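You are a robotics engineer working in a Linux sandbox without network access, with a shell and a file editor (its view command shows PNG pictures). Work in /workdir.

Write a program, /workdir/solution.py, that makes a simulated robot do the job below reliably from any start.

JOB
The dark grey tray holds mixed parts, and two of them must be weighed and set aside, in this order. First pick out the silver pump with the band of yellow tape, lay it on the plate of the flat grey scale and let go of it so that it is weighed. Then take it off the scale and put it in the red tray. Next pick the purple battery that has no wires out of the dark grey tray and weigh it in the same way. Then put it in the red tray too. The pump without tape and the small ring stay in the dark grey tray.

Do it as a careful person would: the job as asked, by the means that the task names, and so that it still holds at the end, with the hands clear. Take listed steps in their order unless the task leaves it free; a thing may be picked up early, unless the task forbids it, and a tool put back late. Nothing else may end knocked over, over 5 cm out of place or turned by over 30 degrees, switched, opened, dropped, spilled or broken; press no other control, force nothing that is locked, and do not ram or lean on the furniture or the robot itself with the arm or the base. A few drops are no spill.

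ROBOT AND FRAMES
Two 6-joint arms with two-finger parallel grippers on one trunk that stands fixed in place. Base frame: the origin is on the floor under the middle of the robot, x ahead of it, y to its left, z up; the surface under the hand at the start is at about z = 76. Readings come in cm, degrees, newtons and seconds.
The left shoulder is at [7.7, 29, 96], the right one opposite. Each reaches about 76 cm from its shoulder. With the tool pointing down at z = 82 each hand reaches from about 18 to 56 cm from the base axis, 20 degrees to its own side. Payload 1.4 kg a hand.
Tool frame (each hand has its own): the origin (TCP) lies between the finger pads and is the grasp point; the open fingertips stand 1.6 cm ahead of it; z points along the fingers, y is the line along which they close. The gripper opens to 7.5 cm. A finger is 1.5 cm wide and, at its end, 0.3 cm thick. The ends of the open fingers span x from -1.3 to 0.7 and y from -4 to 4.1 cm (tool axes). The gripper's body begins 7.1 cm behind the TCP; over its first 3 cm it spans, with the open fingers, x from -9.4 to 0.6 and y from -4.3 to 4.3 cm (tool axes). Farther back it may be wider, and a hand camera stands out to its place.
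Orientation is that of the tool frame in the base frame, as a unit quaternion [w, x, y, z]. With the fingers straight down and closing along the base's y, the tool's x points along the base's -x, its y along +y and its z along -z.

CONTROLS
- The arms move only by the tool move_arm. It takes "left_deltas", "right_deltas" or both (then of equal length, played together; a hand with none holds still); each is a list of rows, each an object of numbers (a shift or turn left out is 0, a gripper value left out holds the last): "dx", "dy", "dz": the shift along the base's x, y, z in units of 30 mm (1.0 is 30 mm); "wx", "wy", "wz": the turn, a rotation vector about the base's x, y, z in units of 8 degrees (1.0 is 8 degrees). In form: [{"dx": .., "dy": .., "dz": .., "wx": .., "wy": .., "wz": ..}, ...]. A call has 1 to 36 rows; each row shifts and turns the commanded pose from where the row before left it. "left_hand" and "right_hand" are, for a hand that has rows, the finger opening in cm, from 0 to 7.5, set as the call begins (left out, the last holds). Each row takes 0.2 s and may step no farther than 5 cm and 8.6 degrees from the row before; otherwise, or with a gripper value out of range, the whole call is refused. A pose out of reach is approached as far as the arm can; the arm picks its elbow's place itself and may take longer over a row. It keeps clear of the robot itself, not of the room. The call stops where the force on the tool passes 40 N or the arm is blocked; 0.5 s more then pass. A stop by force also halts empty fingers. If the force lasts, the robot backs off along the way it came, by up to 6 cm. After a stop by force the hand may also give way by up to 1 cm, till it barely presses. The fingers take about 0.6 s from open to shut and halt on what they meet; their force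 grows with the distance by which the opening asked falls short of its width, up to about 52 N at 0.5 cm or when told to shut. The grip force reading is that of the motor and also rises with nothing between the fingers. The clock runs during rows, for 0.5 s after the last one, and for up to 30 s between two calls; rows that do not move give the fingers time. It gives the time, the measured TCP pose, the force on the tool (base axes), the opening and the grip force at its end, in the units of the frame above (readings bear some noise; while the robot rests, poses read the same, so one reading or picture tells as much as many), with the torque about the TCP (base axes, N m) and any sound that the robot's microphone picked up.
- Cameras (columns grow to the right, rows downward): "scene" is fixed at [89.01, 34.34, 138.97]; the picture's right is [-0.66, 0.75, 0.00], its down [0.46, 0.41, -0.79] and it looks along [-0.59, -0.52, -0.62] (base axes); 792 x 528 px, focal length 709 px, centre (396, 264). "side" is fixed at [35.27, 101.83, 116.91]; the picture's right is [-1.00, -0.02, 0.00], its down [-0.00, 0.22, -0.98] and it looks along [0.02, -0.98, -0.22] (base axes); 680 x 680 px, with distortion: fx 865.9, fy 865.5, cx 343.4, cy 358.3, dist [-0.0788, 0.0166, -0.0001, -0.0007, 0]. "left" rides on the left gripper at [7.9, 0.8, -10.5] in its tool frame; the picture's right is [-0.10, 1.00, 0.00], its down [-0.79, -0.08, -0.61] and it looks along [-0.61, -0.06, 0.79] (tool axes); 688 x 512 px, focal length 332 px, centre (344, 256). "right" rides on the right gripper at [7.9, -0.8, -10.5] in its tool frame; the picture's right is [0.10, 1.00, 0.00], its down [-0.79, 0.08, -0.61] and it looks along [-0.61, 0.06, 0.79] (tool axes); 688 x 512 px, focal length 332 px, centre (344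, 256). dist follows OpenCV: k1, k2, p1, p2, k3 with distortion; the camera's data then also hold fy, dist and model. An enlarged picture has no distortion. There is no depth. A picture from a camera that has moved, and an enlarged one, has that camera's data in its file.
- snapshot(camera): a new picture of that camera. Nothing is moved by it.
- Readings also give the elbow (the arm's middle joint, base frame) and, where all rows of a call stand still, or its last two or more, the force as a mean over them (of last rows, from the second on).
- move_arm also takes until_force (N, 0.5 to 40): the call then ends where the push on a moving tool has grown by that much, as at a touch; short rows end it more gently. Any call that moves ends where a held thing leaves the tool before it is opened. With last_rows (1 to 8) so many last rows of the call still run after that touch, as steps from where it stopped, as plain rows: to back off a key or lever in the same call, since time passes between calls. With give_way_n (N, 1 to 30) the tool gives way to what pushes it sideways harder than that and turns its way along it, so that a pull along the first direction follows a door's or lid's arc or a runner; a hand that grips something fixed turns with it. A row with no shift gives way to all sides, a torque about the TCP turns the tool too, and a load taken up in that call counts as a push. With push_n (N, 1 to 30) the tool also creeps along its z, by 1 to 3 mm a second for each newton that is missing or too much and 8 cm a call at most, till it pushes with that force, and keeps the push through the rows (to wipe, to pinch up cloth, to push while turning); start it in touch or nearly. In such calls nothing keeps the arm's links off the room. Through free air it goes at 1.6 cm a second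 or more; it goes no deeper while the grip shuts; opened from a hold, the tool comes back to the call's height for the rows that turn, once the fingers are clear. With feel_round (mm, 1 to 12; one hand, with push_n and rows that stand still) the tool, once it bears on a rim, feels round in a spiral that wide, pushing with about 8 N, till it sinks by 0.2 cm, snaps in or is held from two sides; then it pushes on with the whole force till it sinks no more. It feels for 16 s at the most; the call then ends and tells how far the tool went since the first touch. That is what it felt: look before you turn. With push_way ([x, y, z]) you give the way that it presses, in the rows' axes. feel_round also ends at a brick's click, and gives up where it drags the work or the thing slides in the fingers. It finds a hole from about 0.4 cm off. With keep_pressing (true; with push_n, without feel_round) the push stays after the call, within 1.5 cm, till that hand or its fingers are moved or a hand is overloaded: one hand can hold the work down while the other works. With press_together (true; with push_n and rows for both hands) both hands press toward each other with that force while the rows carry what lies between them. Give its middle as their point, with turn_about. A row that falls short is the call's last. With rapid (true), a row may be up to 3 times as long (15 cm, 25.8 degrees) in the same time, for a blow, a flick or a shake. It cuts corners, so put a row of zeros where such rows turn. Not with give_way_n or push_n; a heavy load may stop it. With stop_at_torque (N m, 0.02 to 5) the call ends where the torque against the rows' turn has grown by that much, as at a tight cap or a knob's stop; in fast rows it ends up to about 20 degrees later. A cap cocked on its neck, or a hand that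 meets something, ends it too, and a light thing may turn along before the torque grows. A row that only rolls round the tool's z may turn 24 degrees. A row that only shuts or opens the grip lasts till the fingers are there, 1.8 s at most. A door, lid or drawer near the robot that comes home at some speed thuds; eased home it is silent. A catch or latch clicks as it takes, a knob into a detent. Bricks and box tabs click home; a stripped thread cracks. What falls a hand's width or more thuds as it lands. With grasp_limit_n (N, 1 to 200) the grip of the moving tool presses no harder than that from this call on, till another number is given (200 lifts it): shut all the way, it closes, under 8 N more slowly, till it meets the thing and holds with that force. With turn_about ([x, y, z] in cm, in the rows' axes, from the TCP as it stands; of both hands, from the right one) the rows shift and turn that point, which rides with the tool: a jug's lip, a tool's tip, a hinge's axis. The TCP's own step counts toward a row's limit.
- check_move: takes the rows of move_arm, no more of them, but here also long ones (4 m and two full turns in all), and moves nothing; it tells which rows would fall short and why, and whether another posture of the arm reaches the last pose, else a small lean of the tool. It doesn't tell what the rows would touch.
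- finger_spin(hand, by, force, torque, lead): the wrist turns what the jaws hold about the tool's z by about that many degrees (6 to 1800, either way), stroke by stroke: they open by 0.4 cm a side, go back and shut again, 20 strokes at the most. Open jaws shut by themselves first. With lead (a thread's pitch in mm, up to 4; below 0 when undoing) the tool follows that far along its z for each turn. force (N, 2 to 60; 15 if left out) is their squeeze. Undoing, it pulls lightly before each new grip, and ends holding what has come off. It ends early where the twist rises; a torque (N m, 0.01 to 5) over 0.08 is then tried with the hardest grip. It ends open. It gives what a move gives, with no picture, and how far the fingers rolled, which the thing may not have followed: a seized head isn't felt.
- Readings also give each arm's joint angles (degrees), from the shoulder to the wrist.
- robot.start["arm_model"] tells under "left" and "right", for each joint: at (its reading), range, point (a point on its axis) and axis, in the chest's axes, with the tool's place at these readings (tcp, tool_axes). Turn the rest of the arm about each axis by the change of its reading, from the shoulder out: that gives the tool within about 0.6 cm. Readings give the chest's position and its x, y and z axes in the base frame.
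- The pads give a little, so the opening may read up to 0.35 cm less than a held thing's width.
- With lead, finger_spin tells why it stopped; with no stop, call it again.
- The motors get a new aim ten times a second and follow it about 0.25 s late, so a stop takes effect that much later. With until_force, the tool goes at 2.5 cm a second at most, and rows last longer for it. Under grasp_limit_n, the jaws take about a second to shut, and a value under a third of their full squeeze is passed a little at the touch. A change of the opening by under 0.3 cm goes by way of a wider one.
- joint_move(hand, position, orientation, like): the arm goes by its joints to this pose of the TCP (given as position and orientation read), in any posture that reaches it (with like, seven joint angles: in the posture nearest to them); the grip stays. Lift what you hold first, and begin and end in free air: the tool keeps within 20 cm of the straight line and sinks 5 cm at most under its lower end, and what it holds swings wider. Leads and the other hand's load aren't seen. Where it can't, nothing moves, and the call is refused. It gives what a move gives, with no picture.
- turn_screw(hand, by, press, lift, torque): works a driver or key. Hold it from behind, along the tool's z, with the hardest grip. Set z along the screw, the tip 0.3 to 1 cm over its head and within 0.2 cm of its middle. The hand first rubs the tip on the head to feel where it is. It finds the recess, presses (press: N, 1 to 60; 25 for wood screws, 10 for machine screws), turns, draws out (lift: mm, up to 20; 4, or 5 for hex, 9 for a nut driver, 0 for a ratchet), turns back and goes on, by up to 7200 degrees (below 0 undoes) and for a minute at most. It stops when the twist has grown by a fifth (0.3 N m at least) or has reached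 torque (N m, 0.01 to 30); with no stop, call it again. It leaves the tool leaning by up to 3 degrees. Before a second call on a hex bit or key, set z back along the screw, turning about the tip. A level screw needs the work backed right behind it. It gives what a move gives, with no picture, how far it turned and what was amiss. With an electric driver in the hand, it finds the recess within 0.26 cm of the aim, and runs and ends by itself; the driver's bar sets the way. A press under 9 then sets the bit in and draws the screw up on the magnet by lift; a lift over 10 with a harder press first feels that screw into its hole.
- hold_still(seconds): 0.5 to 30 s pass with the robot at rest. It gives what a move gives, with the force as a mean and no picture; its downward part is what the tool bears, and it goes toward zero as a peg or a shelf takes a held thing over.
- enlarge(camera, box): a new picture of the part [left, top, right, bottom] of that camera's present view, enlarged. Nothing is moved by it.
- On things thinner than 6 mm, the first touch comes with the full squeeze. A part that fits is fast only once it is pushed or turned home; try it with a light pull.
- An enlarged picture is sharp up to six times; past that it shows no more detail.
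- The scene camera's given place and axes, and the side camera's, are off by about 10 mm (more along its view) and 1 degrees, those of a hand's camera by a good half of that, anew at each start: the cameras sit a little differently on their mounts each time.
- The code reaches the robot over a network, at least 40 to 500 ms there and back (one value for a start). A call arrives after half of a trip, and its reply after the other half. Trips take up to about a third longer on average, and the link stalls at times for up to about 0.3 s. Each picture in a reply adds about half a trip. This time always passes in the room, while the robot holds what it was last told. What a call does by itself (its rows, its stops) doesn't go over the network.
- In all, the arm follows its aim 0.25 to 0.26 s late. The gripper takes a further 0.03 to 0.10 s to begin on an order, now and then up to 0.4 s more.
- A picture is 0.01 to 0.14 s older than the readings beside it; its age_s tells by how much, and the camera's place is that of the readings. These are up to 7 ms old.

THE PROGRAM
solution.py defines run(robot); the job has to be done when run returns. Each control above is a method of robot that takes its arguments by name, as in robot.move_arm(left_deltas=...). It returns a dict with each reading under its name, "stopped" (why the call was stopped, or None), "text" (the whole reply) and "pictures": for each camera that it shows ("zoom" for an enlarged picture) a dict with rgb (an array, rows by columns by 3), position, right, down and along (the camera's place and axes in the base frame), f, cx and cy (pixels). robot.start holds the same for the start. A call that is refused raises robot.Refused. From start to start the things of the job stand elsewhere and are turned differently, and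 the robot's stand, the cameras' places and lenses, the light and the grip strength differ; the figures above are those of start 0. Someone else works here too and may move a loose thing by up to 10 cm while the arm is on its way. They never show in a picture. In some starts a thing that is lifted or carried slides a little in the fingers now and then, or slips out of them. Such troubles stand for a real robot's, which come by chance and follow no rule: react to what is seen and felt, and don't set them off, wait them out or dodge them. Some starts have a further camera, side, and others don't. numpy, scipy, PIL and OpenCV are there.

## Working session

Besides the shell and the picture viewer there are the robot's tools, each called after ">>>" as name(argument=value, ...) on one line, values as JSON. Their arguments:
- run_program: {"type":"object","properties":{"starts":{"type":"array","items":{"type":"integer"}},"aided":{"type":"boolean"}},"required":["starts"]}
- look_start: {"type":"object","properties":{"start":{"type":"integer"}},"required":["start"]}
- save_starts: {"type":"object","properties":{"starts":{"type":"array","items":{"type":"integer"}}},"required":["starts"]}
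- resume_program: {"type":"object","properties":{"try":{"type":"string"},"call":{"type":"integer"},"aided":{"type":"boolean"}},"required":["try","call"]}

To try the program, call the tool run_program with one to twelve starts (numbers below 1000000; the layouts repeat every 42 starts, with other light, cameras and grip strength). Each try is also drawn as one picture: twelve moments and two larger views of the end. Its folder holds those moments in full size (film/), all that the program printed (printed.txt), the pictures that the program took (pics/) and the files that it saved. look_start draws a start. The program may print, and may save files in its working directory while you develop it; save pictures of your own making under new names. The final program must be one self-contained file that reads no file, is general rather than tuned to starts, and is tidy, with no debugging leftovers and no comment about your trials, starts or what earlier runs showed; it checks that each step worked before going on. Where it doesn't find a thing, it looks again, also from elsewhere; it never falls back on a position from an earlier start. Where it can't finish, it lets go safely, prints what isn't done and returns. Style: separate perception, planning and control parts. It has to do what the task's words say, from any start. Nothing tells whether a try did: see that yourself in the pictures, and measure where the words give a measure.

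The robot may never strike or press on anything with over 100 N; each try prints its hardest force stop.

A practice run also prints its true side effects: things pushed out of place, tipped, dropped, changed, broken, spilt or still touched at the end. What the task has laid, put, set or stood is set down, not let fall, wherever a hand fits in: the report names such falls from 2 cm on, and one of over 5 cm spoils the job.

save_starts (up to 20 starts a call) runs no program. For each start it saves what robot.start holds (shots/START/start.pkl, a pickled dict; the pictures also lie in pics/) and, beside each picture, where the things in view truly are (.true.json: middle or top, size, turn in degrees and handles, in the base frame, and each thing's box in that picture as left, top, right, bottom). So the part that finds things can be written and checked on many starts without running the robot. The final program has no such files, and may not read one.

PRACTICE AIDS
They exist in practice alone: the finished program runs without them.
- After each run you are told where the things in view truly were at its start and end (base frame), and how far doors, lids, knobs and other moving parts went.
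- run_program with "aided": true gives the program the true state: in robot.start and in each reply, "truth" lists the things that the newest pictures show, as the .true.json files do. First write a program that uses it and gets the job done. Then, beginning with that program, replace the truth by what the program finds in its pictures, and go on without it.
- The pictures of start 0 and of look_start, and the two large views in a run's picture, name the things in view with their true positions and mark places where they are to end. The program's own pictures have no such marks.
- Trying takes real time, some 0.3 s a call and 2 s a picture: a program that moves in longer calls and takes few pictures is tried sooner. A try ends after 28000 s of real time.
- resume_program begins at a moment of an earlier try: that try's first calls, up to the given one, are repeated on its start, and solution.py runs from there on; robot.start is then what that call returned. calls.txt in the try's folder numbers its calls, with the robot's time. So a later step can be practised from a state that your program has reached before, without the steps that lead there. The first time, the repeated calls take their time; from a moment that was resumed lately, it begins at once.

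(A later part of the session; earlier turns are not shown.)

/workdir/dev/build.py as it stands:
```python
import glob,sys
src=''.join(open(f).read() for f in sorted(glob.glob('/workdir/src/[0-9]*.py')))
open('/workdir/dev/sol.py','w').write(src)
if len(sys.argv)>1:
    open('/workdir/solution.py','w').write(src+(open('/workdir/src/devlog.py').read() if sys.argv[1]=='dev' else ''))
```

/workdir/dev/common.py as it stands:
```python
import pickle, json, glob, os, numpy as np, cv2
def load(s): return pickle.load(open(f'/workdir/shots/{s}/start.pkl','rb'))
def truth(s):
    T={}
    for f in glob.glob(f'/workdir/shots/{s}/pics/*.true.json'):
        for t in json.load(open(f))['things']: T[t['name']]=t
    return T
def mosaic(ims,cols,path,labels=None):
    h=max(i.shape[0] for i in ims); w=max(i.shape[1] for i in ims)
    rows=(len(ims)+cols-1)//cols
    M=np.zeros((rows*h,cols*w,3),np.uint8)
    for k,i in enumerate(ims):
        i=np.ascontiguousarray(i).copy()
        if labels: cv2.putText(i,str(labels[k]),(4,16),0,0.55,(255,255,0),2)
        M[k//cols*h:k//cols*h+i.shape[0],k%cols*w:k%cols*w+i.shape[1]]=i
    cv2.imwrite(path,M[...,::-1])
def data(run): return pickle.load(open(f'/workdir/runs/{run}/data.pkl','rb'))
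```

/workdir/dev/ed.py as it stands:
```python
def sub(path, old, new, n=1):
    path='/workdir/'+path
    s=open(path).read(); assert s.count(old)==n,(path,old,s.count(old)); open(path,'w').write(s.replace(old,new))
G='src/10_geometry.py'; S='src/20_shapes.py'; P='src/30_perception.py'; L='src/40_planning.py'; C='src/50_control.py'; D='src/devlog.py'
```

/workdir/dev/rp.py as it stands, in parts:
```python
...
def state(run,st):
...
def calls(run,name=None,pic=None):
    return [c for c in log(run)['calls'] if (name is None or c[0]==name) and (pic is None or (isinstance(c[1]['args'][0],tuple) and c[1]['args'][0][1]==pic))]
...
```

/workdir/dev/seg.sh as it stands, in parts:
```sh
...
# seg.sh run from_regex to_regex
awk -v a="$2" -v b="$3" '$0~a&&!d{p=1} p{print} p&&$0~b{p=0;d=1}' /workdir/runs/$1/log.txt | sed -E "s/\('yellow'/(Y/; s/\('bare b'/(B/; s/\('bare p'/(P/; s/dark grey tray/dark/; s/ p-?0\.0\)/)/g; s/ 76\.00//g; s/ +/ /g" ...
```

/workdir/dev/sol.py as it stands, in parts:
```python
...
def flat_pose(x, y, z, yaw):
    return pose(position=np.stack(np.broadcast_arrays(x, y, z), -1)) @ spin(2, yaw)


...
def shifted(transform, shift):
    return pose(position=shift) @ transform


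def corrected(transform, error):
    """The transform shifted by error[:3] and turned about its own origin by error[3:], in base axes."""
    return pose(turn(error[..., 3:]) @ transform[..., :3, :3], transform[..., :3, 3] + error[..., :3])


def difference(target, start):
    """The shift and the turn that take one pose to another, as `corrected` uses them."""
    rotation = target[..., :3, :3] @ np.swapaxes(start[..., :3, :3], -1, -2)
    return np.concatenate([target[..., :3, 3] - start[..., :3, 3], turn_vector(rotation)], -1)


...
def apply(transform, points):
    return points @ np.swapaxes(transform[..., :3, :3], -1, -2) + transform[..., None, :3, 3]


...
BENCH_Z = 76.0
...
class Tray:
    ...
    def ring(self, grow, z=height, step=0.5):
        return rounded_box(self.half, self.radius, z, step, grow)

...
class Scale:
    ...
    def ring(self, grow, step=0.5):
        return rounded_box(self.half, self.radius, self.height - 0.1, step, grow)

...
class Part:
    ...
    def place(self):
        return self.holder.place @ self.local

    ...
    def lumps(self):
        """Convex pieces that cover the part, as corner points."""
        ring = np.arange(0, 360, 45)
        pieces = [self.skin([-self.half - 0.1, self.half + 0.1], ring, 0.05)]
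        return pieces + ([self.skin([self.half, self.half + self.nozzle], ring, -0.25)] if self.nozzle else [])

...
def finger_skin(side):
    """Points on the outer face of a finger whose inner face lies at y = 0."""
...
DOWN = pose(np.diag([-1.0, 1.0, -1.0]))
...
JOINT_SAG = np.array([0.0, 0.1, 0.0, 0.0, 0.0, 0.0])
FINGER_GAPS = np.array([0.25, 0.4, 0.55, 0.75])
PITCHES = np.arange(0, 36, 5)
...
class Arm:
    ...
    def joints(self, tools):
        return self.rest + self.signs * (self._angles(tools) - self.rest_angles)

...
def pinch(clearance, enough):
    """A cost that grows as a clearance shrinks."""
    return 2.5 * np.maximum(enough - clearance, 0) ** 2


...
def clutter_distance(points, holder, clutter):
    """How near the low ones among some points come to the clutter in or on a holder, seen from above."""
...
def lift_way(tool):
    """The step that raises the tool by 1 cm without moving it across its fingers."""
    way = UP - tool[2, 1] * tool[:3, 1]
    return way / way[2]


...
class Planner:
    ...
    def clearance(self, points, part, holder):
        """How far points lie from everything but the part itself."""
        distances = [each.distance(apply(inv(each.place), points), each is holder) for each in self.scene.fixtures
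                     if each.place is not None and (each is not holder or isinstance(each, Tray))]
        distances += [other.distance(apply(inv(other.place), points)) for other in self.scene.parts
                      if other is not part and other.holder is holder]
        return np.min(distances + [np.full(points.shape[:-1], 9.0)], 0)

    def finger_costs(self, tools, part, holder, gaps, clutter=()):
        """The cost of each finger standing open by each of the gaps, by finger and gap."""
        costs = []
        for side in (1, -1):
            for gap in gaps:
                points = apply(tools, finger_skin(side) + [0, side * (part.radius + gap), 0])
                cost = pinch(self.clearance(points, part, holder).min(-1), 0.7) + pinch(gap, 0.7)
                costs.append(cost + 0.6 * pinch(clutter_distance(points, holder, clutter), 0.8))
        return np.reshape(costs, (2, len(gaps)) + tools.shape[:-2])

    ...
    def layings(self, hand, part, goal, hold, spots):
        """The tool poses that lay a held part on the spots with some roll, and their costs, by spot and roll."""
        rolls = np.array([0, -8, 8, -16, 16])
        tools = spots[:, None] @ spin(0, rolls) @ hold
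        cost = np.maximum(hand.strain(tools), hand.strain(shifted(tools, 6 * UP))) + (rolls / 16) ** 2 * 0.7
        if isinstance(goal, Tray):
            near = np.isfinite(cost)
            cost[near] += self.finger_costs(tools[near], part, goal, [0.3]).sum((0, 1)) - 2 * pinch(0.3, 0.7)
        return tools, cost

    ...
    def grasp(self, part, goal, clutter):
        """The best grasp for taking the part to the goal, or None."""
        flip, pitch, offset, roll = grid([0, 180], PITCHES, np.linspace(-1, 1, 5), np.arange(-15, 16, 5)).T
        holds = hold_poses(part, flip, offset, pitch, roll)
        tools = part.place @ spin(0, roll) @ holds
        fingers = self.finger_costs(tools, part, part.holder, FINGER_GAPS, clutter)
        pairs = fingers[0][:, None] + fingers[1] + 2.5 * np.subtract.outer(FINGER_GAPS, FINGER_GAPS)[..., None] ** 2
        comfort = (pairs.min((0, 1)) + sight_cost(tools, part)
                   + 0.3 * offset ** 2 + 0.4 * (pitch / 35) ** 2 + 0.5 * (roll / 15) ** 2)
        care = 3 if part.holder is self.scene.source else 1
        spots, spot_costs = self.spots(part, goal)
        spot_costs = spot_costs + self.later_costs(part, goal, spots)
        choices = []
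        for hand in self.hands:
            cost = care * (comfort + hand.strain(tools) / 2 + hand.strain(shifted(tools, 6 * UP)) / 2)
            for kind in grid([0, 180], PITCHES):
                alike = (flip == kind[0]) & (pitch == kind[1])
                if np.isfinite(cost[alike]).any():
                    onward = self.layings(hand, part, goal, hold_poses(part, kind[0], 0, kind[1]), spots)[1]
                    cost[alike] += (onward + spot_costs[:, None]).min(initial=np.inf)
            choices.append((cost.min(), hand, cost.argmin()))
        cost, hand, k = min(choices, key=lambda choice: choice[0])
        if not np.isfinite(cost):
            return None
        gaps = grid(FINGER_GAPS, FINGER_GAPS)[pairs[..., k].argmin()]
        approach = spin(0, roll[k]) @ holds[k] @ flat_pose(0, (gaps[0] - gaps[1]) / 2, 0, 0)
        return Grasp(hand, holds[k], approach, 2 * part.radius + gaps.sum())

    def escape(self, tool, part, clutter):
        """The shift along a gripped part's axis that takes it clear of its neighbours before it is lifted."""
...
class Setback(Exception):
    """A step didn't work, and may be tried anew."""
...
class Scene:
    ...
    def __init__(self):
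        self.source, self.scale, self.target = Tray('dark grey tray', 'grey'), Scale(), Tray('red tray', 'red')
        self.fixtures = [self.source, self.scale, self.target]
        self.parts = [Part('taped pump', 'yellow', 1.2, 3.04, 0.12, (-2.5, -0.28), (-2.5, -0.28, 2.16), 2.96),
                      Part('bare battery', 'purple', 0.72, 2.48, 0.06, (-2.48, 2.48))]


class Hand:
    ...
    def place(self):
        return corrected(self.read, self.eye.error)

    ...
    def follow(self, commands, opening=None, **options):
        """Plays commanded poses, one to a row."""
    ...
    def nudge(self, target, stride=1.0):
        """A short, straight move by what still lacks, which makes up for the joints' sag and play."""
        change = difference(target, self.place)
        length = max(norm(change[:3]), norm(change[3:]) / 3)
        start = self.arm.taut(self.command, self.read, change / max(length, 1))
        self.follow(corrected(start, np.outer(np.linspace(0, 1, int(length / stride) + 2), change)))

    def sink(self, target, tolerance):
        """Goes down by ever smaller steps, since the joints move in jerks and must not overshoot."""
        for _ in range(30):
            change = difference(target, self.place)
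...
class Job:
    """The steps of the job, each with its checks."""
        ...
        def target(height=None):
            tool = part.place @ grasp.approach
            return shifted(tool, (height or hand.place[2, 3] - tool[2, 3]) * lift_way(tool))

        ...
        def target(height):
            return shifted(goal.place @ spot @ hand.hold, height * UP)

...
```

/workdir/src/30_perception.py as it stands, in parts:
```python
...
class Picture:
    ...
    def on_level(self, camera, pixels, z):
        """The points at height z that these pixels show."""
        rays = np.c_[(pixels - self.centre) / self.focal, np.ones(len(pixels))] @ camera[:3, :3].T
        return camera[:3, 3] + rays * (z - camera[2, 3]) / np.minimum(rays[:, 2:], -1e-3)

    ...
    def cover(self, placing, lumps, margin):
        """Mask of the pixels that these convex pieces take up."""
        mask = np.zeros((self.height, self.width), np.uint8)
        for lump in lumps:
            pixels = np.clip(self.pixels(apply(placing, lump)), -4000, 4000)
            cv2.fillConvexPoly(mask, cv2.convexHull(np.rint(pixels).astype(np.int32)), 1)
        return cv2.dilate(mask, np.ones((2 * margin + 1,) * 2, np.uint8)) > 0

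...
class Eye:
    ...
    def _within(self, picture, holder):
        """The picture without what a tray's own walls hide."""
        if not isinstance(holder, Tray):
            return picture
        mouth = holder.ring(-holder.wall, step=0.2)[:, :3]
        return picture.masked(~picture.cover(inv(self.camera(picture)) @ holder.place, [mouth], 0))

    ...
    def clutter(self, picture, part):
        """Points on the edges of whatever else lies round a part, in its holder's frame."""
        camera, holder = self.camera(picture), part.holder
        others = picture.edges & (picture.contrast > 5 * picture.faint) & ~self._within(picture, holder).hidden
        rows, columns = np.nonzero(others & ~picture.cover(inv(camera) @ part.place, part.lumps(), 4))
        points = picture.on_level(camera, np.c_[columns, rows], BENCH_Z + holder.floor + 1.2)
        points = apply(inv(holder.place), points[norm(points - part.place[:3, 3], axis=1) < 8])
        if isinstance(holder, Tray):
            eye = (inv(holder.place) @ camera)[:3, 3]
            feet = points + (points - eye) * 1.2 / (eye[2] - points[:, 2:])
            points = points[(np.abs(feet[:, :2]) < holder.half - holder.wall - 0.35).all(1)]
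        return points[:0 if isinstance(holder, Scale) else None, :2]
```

```bash
cd /workdir/dev; awk '$1>=87.2 && $1<=150' ../runs/021_start24/log.txt | sed -E "s/\('yellow'/(Y/; s/\('bare b'/(B/; s/\('bare p'/(P/; s/dark grey tray/dark/; s/ p-?0\.0\)/)/g; s/ 76\.00//g; s/ +/ /g" | grep -v 'track pic' | cut -c1-170 | head -60
```

```text
 87.2 #47 l 6 [47.15 9.58 84.61 yaw-4.7 roll-4.9 pitch29.8] lag [-0.45 0.23 -1.06 0.71 1.11 0.06] w2.30 g32 F [-2. 2. -2.]
 87.2 WATCH None (Y, [49.1, 9.5, 83.4], -4.0) (B, [55.4, 11.9, 77.0], -89.0) (P, [49.4, 14.6, 77.5], 0.0)
 87.2 held_part pic13 82/73/100 82/74/100 (-0.43 0.04 0.22 y-0.9 p-0.9)
 87.2 WATCH None (Y, [49.1, 9.5, 83.4], -4.0) (B, [55.4, 11.9, 77.0], -89.0) (P, [49.4, 14.6, 77.5], 0.0)
 87.2 > lay taped pump scale
 87.2 PLAN laying scale ('(0.60 3.60 3.00 y-0.0)', '[58.60 -1.63 80.00 yaw-1.5 roll-16.0 pitch30.6]', array([29.25, 66.07, 48.38, 31.41, 91.53, 31.66])) 0.4s
 92.1 #51 move_arm TEXT ['stopped in row 7 (left hand): the held thing left the tool; the commanded pose is now the measured one']
 92.1 SETBACK stopped in row 7 (left hand): the held thing left the tool; the commanded pose is now the measured one
 94.0 #52 l 5 [55.52 2.49 84.78 yaw-2.8 roll-11.9 pitch31.5] lag [ 0. 0.03 -0.01 0.08 0.01 0.14] w0.01 g42 F [ 2. -1. -1.]
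 94.0 WATCH None (Y, [52.4, 9.3, 77.5], -3.0) (B, [55.4, 12.2, 77.0], -90.0) (P, [49.4, 12.0, 77.5], 0.0)
 94.0 > nudge [55.52 2.49 86.50 yaw-2.8 roll-11.9 pitch31.5]
 96.0 #54 l 3 [55.28 2.54 86.49 yaw-2.8 roll-11.8 pitch31.4] lag [-0.38 0.15 -0.8 0.6 0.83 0.05] w0.01 g42 F [-3. 2. -3.]
 96.0 WATCH None (Y, [52.4, 9.3, 77.5], -3.0) (B, [55.4, 12.2, 77.0], -90.0) (P, [49.4, 12.0, 77.5], 0.0)
 96.0 > pick taped pump scale
 96.0 > locate taped pump
 96.0 > look_at [55.84 2.3 ] 24.0 0
 98.4 #56 l 5 [51.19 4.69 91.67 yaw-28.6 roll-0.1 pitch21.0] lag [ 0.22 -0.01 0.9 -0.54 -0.79 0.41] w7.50 g0 F [-8. 5. -3.]
 98.4 detect_part pic14 taped pump 79/80/61 74/78/40 88/83/61 ('dark', '(1.01 -2.54 1.50 y-1.8)', 'TRUE (1.11 -2.63 1.50 y-3.0)') 0.5s
 98.4 > find dark 0
 98.4 > look_at [50.29 11.87 76. ] 24.0 0
 102.2 #58 l 3 [49.21 11.80 88.41 yaw-22.2 roll0.2 pitch10.1] lag [ 0.13 -0.17 0.03 0.1 -0.19 0.05] w7.50 g0 F [ 6. -3. 1.]
 102.2 detect pic15 dark True 95/88/91 73/78/62 46/50/83 (50.16 12.06 y-2.0) TRUE (50.00 12.00 y0.0) err [ 0. 0. -0.03 0.08 -0.67 0. ] 1.5s
 102.2 detect_part pic15 taped pump 76/74/100 41/74/100 69/76/100 ('dark', '(1.00 -2.64 1.50 y-3.6)', 'TRUE (1.11 -2.63 1.50 y-3.0)') 0.5s
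 102.2 clutter 1004
 102.2 PLAN grasp taped pump -> scale ('left', '[-1.30 0.24 1.37 yaw0.0 roll-10.0 pitch30.0]', 'open 3.90', array([ 23.12, 39.51, 100.28, 8.74, 90.41, 20.1 ])) 0.6s
 107.3 #60 l 5 [49.90 10.80 86.19 yaw-6.1 roll-9.6 pitch29.7] lag [-0.02 -0.22 0.12 0.45 0.27 -0.53] w3.91 g0 F [ 4. -2. -0.]
 107.3 track_part pic16 True 81/77/100 (0.98 -2.64 1.50 y-3.8 p-0.1) TRUE (1.11 -2.63 1.50 y-3.0)
 107.3 > nudge [50.01 10.57 83.37 yaw-5.6 roll-10.0 pitch29.9]
 110.5 #62 l 4 [49.94 10.68 83.58 yaw-5.4 roll-10.2 pitch30.1] lag [ 0.07 -0.15 1.09 -0.4 -0.7 -0.35] w3.91 g0 F [-2. 2. 2.]
 110.5 track_part pic17 True 82/74/100 (0.99 -2.65 1.50 y-4.2 p-0.2) TRUE (1.11 -2.63 1.50 y-3.0)
 110.5 > nudge [49.87 10.02 81.33 yaw-6.1 roll-10.0 pitch29.8]
 113.9 #64 l 4 [49.92 9.98 81.33 yaw-5.8 roll-9.9 pitch29.7] lag [ 0.19 -0.02 1.09 -0.3 -0.56 0.12] w3.91 g0 F [-0. 1. 1.]
 113.9 track_part pic18 True 77/76/100 (1.00 -2.66 1.50 y-4.1 p-0.2) TRUE (1.11 -2.63 1.50 y-3.0)
 113.9 > sink [49.85 9.64 79.58 yaw-6.1 roll-10.0 pitch29.8] 0.15
 116.6 #66 l 1 [49.96 9.82 80.82 yaw-6.1 roll-10.0 pitch29.9] lag [ 0.26 -0.05 1.27 -0.35 -0.76 -0. ] w3.91 g0 F [ 1. -0. 2.]
 117.8 #67 l 1 [50.11 9.70 80.76 yaw-6.2 roll-10.0 pitch30.4] lag [ 0.45 -0.1 1.7 -0.37 -1.27 0.05] w3.91 g0 F [-1. 1. 2.]
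 119.0 #68 l 1 [50.33 9.56 80.72 yaw-6.4 roll-10.2 pitch31.0] lag [ 0.78 -0.22 2.13 -0.73 -2.12 -0.06] w3.91 g0 F [-3. 2. 4.]
 120.2 #69 l 1 [50.36 9.35 80.69 yaw-6.5 roll-10.3 pitch31.2] lag [ 1. -0.46 2.55 -0.99 -2.7 -0.1 ] w3.91 g0 F [-4. 2. 6.]
 121.4 #70 l 1 [49.86 9.43 79.60 yaw-6.6 roll-10.3 pitch30.3] lag [ 0.7 -0.5 1.89 -1.09 -2.41 -0.41] w3.92 g0 F [-1. 0. 3.]
 121.4 track_part pic19 True 74/87/96 (0.87 -3.86 1.50 y-1.8 p-0.2) TRUE (1.11 -3.85 1.50 y-2.0)
 121.4 > nudge [49.75 8.56 79.64 yaw-3.6 roll-10.0 pitch29.8]
 124.6 #72 l 2 [49.38 8.95 78.86 yaw-3.6 roll-9.3 pitch28.7] lag [ 0.44 0.11 1.11 -0.29 -1.5 -0.24] w3.92 g0 F [-3. 3. 2.]
 124.6 track_part pic20 True 67/72/84 (1.12 -2.58 1.50 y-5.9 p-0.2) TRUE (1.11 -2.49 1.50 y-5.0)
 124.6 > nudge [49.98 9.58 78.81 yaw-7.9 roll-10.0 pitch29.8]
 127.4 #74 l 3 [49.77 9.53 78.87 yaw-7.6 roll-9.7 pitch29.0] lag [ 0.13 -0.16 1.18 -0.04 -0.67 0.08] w3.92 g0 F [-1. 1. 3.]
 127.4 track_part pic21 True 74/78/96 (1.04 -2.37 1.50 y-5.4 p-0.3) TRUE (1.12 -2.37 1.50 y-6.0)
 127.4 > nudge [50.01 10.06 78.89 yaw-7.2 roll-10.0 pitch29.7]
 130.2 #76 l 2 [50.06 9.82 78.90 yaw-7.4 roll-10.0 pitch29.7] lag [-0.24 -0.23 0.02 0.52 0.65 -0.12] w3.92 g0 F [ 4. -3. -2.]
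 130.2 track_part pic22 True 74/80/95 (1.02 -2.43 1.50 y-7.1 p-0.3) TRUE (1.12 -2.37 1.50 y-6.0)
 130.2 > sink [50.02 10.02 78.88 yaw-8.7 roll-10.0 pitch29.7] 0.08
 134.2 #78 l 5 [50.02 9.97 78.84 yaw-7.5 roll-10.4 pitch30.1] lag [-0.28 -0.08 0. 0.17 0.41 -0.19] w2.35 g32 F [ 4. -2. 1.]
 134.2 WATCH None (Y, [52.4, 9.5, 77.5], -6.0) (B, [55.5, 12.2, 77.0], -90.0) (P, [49.9, 13.3, 77.5], 11.0)
 134.2 PLAN escape [-0.79 0.12 0. ]
 134.2 > lift_off
 135.7 #80 l 1 [49.97 9.93 78.86 yaw-7.5 roll-10.3 pitch29.9] lag [-0.45 -0.07 -0.33 0.46 0.94 -0.17] w2.35 g32 F [-0. 0. -1.]
 136.9 #81 l 1 [50.02 10.00 79.04 yaw-7.5 roll-10.3 pitch29.9] lag [-0.52 0.05 -0.5 0.62 1.34 -0.17] w2.35 g32 F [-0. -0. -1.]
 138.1 #82 l 1 [50.12 9.95 79.44 yaw-7.6 roll-10.4 pitch30.3] lag [-0.54 0.05 -0.45 0.65 1.38 -0.17] w2.35 g32 F [ 2. -1. -3.]
 138.1 WATCH None (Y, [52.5, 9.5, 78.1], -6.0) (B, [55.5, 12.3, 77.0], -90.0) (P, [49.7, 14.0, 77.5], 11.0)
 138.1 > nudge [49.23 10.09 80.24 yaw-7.5 roll-10.4 pitch30.1] 0.4
 140.4 #84 l 5 [49.62 9.94 80.77 yaw-7.9 roll-10.7 pitch31.1] lag [-0.15 0.19 -0.26 0.43 0.79 -0.18] w2.35 g32 F [ 5. -1. -1.]
```

```bash
cd /workdir/dev; cat > sk.py <<'EOF'
import re,sys,numpy as np,glob
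np.set_printoptions(precision=2,suppress=True,linewidth=200,floatmode='fixed',sign=' ')
A={}
for run in sys.argv[2:]:
  for f in sorted(glob.glob('/workdir/runs/%s*/log.txt'%run)):
    L=open(f).read().split('\n'); who=''
    for i,l in enumerate(L):
        m=re.search(r'PLAN grasp \w+ (\w+) -> (\w+)',l)
        if m: who=m.group(1)[:4]+'>'+m.group(2)[:3]
        m=re.search(r'> sink \[(\S+) (\S+) (\S+) yaw(\S+) .*\] (\S+)',l)
        if m:
            T=np.array(m.groups()[:3],float); y=np.radians(float(m.group(4))); R=np.array([[np.cos(y),np.sin(y),0],[-np.sin(y),np.cos(y),0],[0,0,1]])
            roll=np.radians(float(re.search(r'roll(\S+)',l).group(1))); E=[]
            for k in L[i+1:]:
                n=re.search(r'#\d+ [lr] 1 \[(\S+) (\S+) (\S+)',k)
                if not n: break
                e=R@(np.array(n.groups(),float)-T); e[1]+=e[2]*np.tan(roll); E.append(e)
            if E:
                E=np.array(E); key=(who,m.group(5)); A.setdefault(key,[]).append([len(E),*E[-1],np.abs(E[:,1]).max()])
                if sys.argv[1]=='v' and key==('batt>sca','0.08'): print(f.split('/')[-2],E[:,1],E[:,2])
for k,v in sorted(A.items()):
    v=np.array(v); print(k,len(v),'mean',v.mean(0),'sd',v.std(0)[1:4],'min z %.2f'%v[:,3].min(),'max across %.2f'%v[:,4].max())
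EOF
python3 sk.py v 021
```

```text
021_start1 [ 0.06  0.06  0.06 -0.05 -0.05 -0.04 -0.07 -0.06 -0.04 -0.04  0.02] [ 0.49  0.22  0.23  0.22  0.21  0.20  0.20  0.19  0.13  0.09 -0.01]
021_start11 [ 0.08  0.09  0.36  0.36  0.19  0.30  0.11 -0.07] [ 0.79  0.81  0.98  0.95  0.56  0.53  0.18 -0.02]
021_start18 [-0.10 -0.06 -0.05 -0.08 -0.05 -0.06 -0.03  0.08] [ 0.30  0.26  0.26  0.25  0.14  0.15  0.11 -0.02]
021_start20 [-0.06 -0.03 -0.03 -0.03  0.14  0.17  0.15 -0.01] [ 0.48  0.34  0.29  0.27  0.23  0.23  0.12 -0.01]
021_start22 [-0.14 -0.07 -0.04  0.17  0.19  0.17  0.15  0.14  0.04  0.06] [ 0.46  0.37  0.28  0.33  0.30  0.21  0.21  0.20  0.09  0.07]
021_start23 [-0.24 -0.05 -0.06 -0.06 -0.05 -0.06 -0.06 -0.06 -0.06  0.03] [ 0.78  0.35  0.36  0.28  0.23  0.24  0.19  0.18  0.17  0.01]
021_start24 [ 0.11  0.10  0.07  0.07  0.27  0.32  0.13  0.08  0.09  0.15  0.05] [ 0.74  0.48  0.47  0.47  0.73  0.74  0.50  0.40  0.39  0.33  0.03]
('batt>red', '0.08') 6 mean [ 6.00 -0.02  0.02 -0.05  0.14] sd [ 0.05  0.07  0.10] min z -0.21 max across 0.20
('batt>red', '0.15') 7 mean [ 5.29 -0.06  0.02  0.07  0.12] sd [ 0.09  0.09  0.08] min z -0.08 max across 0.18
('batt>sca', '0.08') 7 mean [ 9.43 -0.01  0.02  0.01  0.21] sd [ 0.03  0.05  0.03] min z -0.02 max across 0.36
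('batt>sca', '0.15') 7 mean [ 4.00 -0.07 -0.03  0.03  0.20] sd [ 0.07  0.16  0.09] min z -0.15 max across 0.26
('pump>red', '0.08') 7 mean [ 7.43 -0.02 -0.01 -0.07  0.08] sd [ 0.07  0.06  0.07] min z -0.19 max across 0.16
('pump>red', '0.15') 7 mean [ 5.71 -0.02 -0.01 -0.01  0.09] sd [ 0.05  0.04  0.13] min z -0.25 max across 0.14
('pump>sca', '0.08') 8 mean [ 4.88 -0.09  0.01 -0.06  0.11] sd [ 0.07  0.05  0.10] min z -0.23 max across 0.17
('pump>sca', '0.15') 9 mean [ 6.44 -0.03 -0.06  0.04  0.15] sd [ 0.05  0.06  0.11] min z -0.21 max across 0.43
```

```bash
cd /workdir/dev; cat rp.py; cat cl.py | head -30; ls ../runs/021_start24/pics | head -40 | tr '\n' ' '
```

```text
"""Replay of logged perception calls."""
from common import *; from sol import *; import sol
np.set_printoptions(precision=2,suppress=True,linewidth=220)
_C={}
def log(run):
    if run not in _C:
        _C.clear(); _C[run]=pickle.load(open(f'/workdir/runs/{run}/log.pkl','rb'))
    return _C[run]
def shot(run,k):
    s=dict(log(run)['shots'][k]); s['rgb']=cv2.imdecode(s['rgb'],1); return s
def state(run,st):
    sc=Scene(); named={o.name:o for o in sc.fixtures+sc.parts+[Bench]}
    def ob(o):
        if isinstance(o,list): return [ob(x) for x in o]
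        if isinstance(o,tuple) and o and isinstance(o[0],str):
            if o[0]=='pic':
                P=Picture(shot(run,o[1])); P.k=o[1]; P.hidden=np.unpackbits(o[2]).reshape(P.hidden.shape)>0; return P
            x=named[o[1]]
            if o[0]=='fix':
                if x is not Bench: x.place=o[2]
            else: x.holder=ob(o[2]); x.local=o[3]
            return x
        return o
    e=object.__new__(Eye); e.__dict__.update({k:ob(v) for k,v in st['eye'].items()})
    return e,[ob(a) for a in st['args']]
def calls(run,name=None,pic=None):
    return [c for c in log(run)['calls'] if (name is None or c[0]==name) and (pic is None or (isinstance(c[1]['args'][0],tuple) and c[1]['args'][0][1]==pic))]
def dots(im,P,placing,pts,col,Z=1):
    for u,v in P.pixels(apply(placing,pts[:,:3])):
        cv2.circle(im,(int(((u+.5)*Z-.5)*8),int(((v+.5)*Z-.5)*8)),6,col,-1,cv2.LINE_AA,3)
def overlay(run,pic,Z=1,crop=None,post=True):
    im=cv2.resize(shot(run,pic)['rgb'],None,fx=Z,fy=Z,interpolation=cv2.INTER_CUBIC); c0=None
    for c in calls(run,pic=pic):
        e,a=state(run,c[2] if post else c[1]); P=a[0]; o=a[1]; cam=e.camera(P)
        if c[0]=='held_part':
            pl=inv(e.mount)@towards(inv(a[2]),e.mount[:3,3]); dots(im,P,pl,o.outline(inv(pl)[:3,3]),(0,255,0),Z); c0=P.pixels(pl[:3,3])
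        elif isinstance(o,Part):
            if o.holder is not None:
                pl=inv(cam)@towards(o.place,cam[:3,3]); dots(im,P,pl,o.outline(inv(pl)[:3,3]),(0,255,0),Z); c0=P.pixels(pl[:3,3])
        elif o.place is not None: dots(im,P,inv(cam)@o.place,o.outline((inv(o.place)@cam)[:3,3]),(0,255,255),Z)
    if crop and c0 is not None:
        x,y=np.clip(c0*Z-crop/2,0,np.array(im.shape[1::-1])-crop).astype(int); im=im[y:y+crop,x:x+crop]
    return im
def show(items,cols=3,Z=1,crop=None,path='/tmp/a.png',scale=1):
    ims=[overlay(r,k,Z,crop) for r,k in items]
    if scale!=1: ims=[cv2.resize(i,None,fx=scale,fy=scale,interpolation=cv2.INTER_AREA) for i in ims]
    mosaic(ims,cols,path,[f'{r} {k}' for r,k in items])
if __name__=='__main__':
    import sys
    items=[];opt=dict()
    for a in sys.argv[1:]:
        if '=' in a: k,v=a.split('='); opt[k]=eval(v)
        elif '_' in a: run=a
        else: items.append((run,int(a)))
    show(items,**opt)
from rp import *
import sys
ims=[];lab=[]
for run in sys.argv[1:]:
    for c in calls(run,'clutter'):
        e,(P,part)=state(run,c[1])[0],state(run,c[1])[1][:2]
        if not isinstance(part.holder,Tray): continue
        pts=e.clutter(P,part); cam=e.camera(P)
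        g=grid(np.arange(6.5,-6.5,-.04),np.arange(-8.5,8.5,.04)); W=apply(part.holder.place,np.c_[g[:,1],g[:,0],0*g[:,0]+1.5])
        px=P.pixels(apply(inv(cam),W)).astype(np.float32).reshape(325,425,2)
        im=cv2.remap(shot(run,P.k)['rgb'],px[...,0],px[...,1],cv2.INTER_LINEAR)
        for x,y in pts: cv2.circle(im,(int((x+8.5)/.04),int((6.5-y)/.04)),1,(255,0,0),-1)
        ims.append(cv2.resize(im,None,fx=.8,fy=.8,interpolation=cv2.INTER_AREA)); lab.append(f'{run} {P.k}')
mosaic(ims,4,'/tmp/a.png',lab)
000_left.json 000_left.png 000_right.json 000_right.png 000_scene.json 000_scene.png 000_side.json 000_side.png 002_left.json 002_left.png 005_right.json 005_right.png 008_right.json 008_right.png 010_right.json 010_right.png 014_left.json 014_left.png 015_left.json 015_left.png 018_left.json 018_left.png 021_left.json 021_left.png 024_left.json 024_left.png 026_left.json 026_left.png 029_left.json 029_left.png 037_left.json 037_left.png 048_left.json 048_left.png 057_left.json 057_left.png 060_left.json 060_left.png 061_left.json 061_left.png 
```

```bash
cd /workdir/dev; python3 cl.py 021_start24 021_start1 021_start20 021_start22 021_start18
```

```text
(no output)
```

View /tmp/a.png

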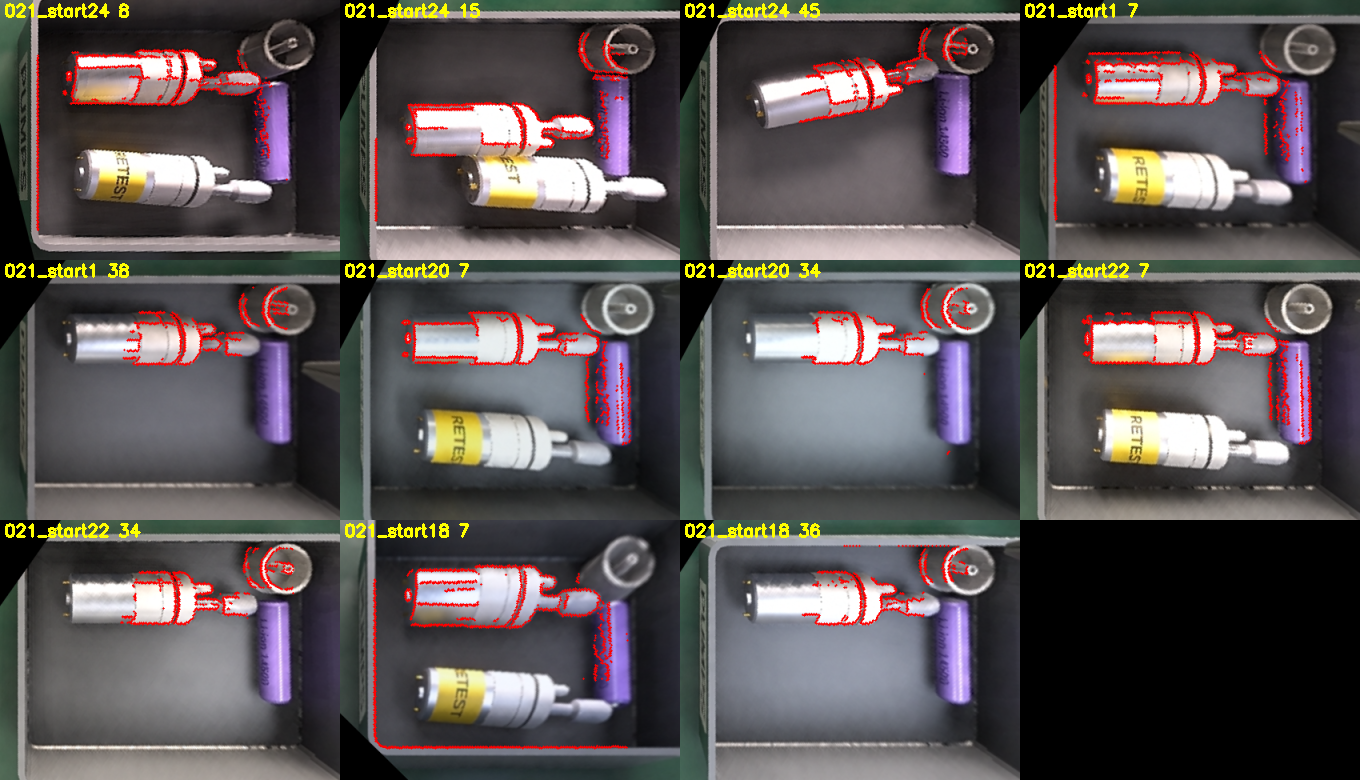

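```bash
cd /workdir/dev; cat > /tmp/e2.py <<'EOF'
from ed import *
sub(C, '''            change = difference(target, self.place)
            if -change[2] < tolerance:
                break
            step = np.clip(0.45 * (-change[2] - 0.15), 0.06, 0.7)
            way = -lift_way(target)
            aside = change + np.r_[way * change[2], 0, 0, 0]
            self.follow([corrected(self.command, 0.4 * aside + np.r_[step * way, 0, 0, 0])])
''', '''            lack, across = (target - self.place)[:3, 3], target[:3, 1]
            if -lack[2] < tolerance:
                break
            if self.read[2, 3] - self.command[2, 3] > 2.2:
                raise Setback('the fingers met something')
            step = np.clip(0.45 * (-lack[2] - 0.15), 0.07, 0.6)
            self.follow([shifted(self.command, 0.35 * (lack @ across) * across - step * lift_way(target))])
''')
sub(L, 'FINGER_GAPS = np.array([0.25, 0.4, 0.55, 0.75])', 'FINGER_GAPS = np.array([0.12, 0.27, 0.42, 0.57, 0.75])')
sub(L, '''cost = pinch(self.clearance(points, part, holder).min(-1), 0.7) + pinch(gap, 0.7)
''', '''cost = pinch(self.clearance(points, part, holder).min(-1), 0.75) + 0.55 * pinch(gap, 0.7)
''')
sub(L, '''.sum((0, 1)) - 2 * pinch(0.3, 0.7)''', '''.sum((0, 1))''')
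sub(L, '''np.linspace(-1, 1, 5), np.arange(-15, 16, 5)).T
''', '''0.18 * part.half * np.arange(-4, 5), np.arange(-15, 16, 5)).T
''')
sub(L, '''+ 2.5 * np.subtract.outer''', '''+ 1.5 * np.subtract.outer''')
sub(P, '''        """Points on the edges of whatever else lies round a part, in its holder's frame."""
        camera, holder = self.camera(picture), part.holder
        others = picture.edges & (picture.contrast > 5 * picture.faint) & ~self._within(picture, holder).hidden
        rows, columns = np.nonzero(others & ~picture.cover(inv(camera) @ part.place, part.lumps(), 4))
        points = picture.on_level(camera, np.c_[columns, rows], BENCH_Z + holder.floor + 1.2)
        points = apply(inv(holder.place), points[norm(points - part.place[:3, 3], axis=1) < 8])
        if isinstance(holder, Tray):
            eye = (inv(holder.place) @ camera)[:3, 3]
            feet = points + (points - eye) * 1.2 / (eye[2] - points[:, 2:])
            points = points[(np.abs(feet[:, :2]) < holder.half - holder.wall - 0.35).all(1)]
        return points[:0 if isinstance(holder, Scale) else None, :2]
''', '''        """Points that cover whatever else lies round a part, in its holder's frame."""
        camera, holder = self.camera(picture), part.holder
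        free = self._within(picture, holder).hidden | picture.cover(inv(camera) @ part.place, part.lumps(), 4)
        if isinstance(holder, Tray):
            floor = holder.ring(-holder.wall - 0.35, holder.floor)[:, :3]
            free |= ~picture.cover(inv(camera) @ holder.place, [floor], 0)
        edges = picture.edges & (picture.contrast > 5 * picture.faint) & ~free
        size = int(1.4 * picture.focal / norm(part.place[:3, 3] - camera[:3, 3])) | 1
        filled = cv2.morphologyEx(edges.astype(np.uint8), cv2.MORPH_CLOSE,
                                  cv2.getStructuringElement(cv2.MORPH_ELLIPSE, (size, size)))
        rows, columns = np.nonzero(filled & ~free)
        points = picture.on_level(camera, np.c_[columns, rows], BENCH_Z + holder.floor + 1.2)
        points = apply(inv(holder.place), points[norm(points - part.place[:3, 3], axis=1) < 8])
        return points[:0 if isinstance(holder, Scale) else None, :2]
''')
EOF
PYTHONPATH=. python3 /tmp/e2.py && python3 build.py dev && python3 cl.py 021_start24 021_start1 021_start18 && cat > gp.py <<'EOF'
"""Replays the grasp planning of logged runs."""
from rp import *
import sys,types,time
def ori(T):
    R = T[:3, :3] @ DOWN[:3, :3]; y, r, p = Rotation.from_matrix(R).as_euler('ZXY', degrees=True); return '[%.2f %.2f y%.0f r%.0f p%.0f]' % (*T[:2, 3], y, r, -p)
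for run in sys.argv[1:]:
    s=int(run.split('start')[1]); S=load(s%42); J=Job(types.SimpleNamespace(start=S)); sc=J.scene
    for c in calls(run,'clutter'):
        e,a=state(run,c[1]); P,part=a[:2]
        if part.holder.name!='dark grey tray': continue
        T=c[4]
        for n,f in (('bench scale',sc.scale),('reject tray',sc.target)): f.place=flat_pose(*T[n]['centre'][:2],76,T[n]['yaw']+90)
        sc.source.place=part.holder.place; p=[x for x in sc.parts if x.name==part.name][0]
        for x in sc.parts: x.holder=None
        p.holder=sc.source; p.local=part.local; cl=e.clutter(P,part); t=time.time()
        g=J.planner.grasp(p,sc.scale,cl); W=p.place@g.approach
        print(run,P.k,p.name,g.hand.name,ori(g.approach),'open %.2f'%g.opening,'e%.0f'%g.hand.arm.joints(W)[2],
          ['wall %.2f cl %.2f'%(J.planner.clearance(q:=apply(W,finger_skin(k)+[0,k*g.opening/2,0]),p,p.holder).min(),clutter_distance(q,p.holder,cl)) for k in (1,-1)],J.planner.escape(p.place@g.hold,p,cl),'%.1fs'%(time.time()-t))
EOF
ls ../shots | tr '\n' ' '; python3 gp.py 021_start24 021_start1 021_start18 021_start20 021_start11 014_start7 015_start12
```

```text
0 1 10 11 12 13 14 15 16 17 18 19 2 20 21 22 23 24 25 26 27 28 29 3 4 5 6 7 8 9 021_start24 8 taped pump left [-0.72 0.11 y0 r-5 p30] open 3.90 e104 ['wall 3.18 cl 0.83', 'wall 0.62 cl 3.00'] [-0.8   0.08  0.  ] 1.9s
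021_start24 15 taped pump left [-0.72 0.18 y0 r-5 p30] open 3.39 e96 ['wall 4.03 cl 0.06', 'wall 0.64 cl 3.00'] [-0.4   0.04  0.  ] 1.7s
021_start24 45 bare battery left [0.22 0.32 y180 r10 p25] open 2.13 e72 ['wall 0.35 cl 2.86', 'wall 2.90 cl 0.93'] [-0.06 -1.6   0.  ] 2.4s
021_start1 7 taped pump right [-0.41 0.00 y-0 r0 p20] open 3.54 e61 ['wall 4.12 cl 1.28', 'wall 0.57 cl 3.00'] [-1.6   0.11  0.  ] 1.5s
021_start1 38 bare battery right [-0.71 0.46 y-0 r-15 p25] open 2.13 e61 ['wall 2.53 cl 0.67', 'wall 0.45 cl 2.22'] [ 0.03 -1.6   0.  ] 1.8s
021_start18 7 taped pump right [-0.59 0.19 y0 r-5 p25] open 3.39 e62 ['wall 3.73 cl 1.12', 'wall 0.94 cl 0.43'] [-1.6   0.03  0.  ] 1.8s
021_start18 36 bare battery right [-1.11 0.32 y0 r-10 p25] open 2.13 e56 ['wall 2.53 cl 1.05', 'wall 0.35 cl 3.00'] [-0.07 -1.6   0.  ] 2.6s
021_start20 7 taped pump left [-0.34 0.11 y-0 r-5 p15] open 3.54 e103 ['wall 4.18 cl 1.32', 'wall 0.70 cl 3.00'] [-1.6   0.06  0.  ] 1.7s
021_start20 34 bare battery left [0.12 0.31 y180 r10 p5] open 2.13 e87 ['wall 0.46 cl 2.23', 'wall 1.82 cl 0.92'] [-0.  0. -0.] 1.8s
021_start11 8 taped pump left [-0.72 0.11 y0 r-5 p30] open 3.54 e103 ['wall 3.25 cl 0.71', 'wall 0.71 cl 3.00'] [-1.6   0.12  0.  ] 1.1s
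021_start11 34 bare battery left [0.22 0.32 y180 r10 p25] open 2.13 e74 ['wall 0.37 cl 2.54', 'wall 3.12 cl 0.63'] [-0.  0. -0.] 2.1s
014_start7 8 taped pump left [0.55 0.10 y-0 r-5 p-0] open 3.54 e138 ['wall 3.17 cl 1.22', 'wall 0.70 cl 3.00'] [-1.23 -1.03  0.  ] 1.5s
014_start7 43 bare battery left [0.12 0.31 y180 r10 p5] open 2.13 e142 ['wall 0.45 cl 2.22', 'wall 1.79 cl 0.98'] [ 1.13 -1.14  0.  ] 2.4s
015_start12 7 taped pump left [0.55 0.10 y-0 r-5 p-0] open 3.54 e138 ['wall 3.18 cl 1.17', 'wall 0.70 cl 3.00'] [-1.18 -1.08 -0.  ] 1.9s
015_start12 13 taped pump left [0.00 0.37 y-0 r-10 p-0] open 2.94 e143 ['wall 2.97 cl 2.84', 'wall -0.19 cl 3.00'] [-0.6  -0.53 -0.  ] 1.0s
015_start12 40 bare battery left [-1.22 0.38 y180 r10 p5] open 2.28 e140 ['wall 0.40 cl 2.81', 'wall 0.69 cl 0.49'] [ 0.29 -0.27  0.  ] 2.4s
```

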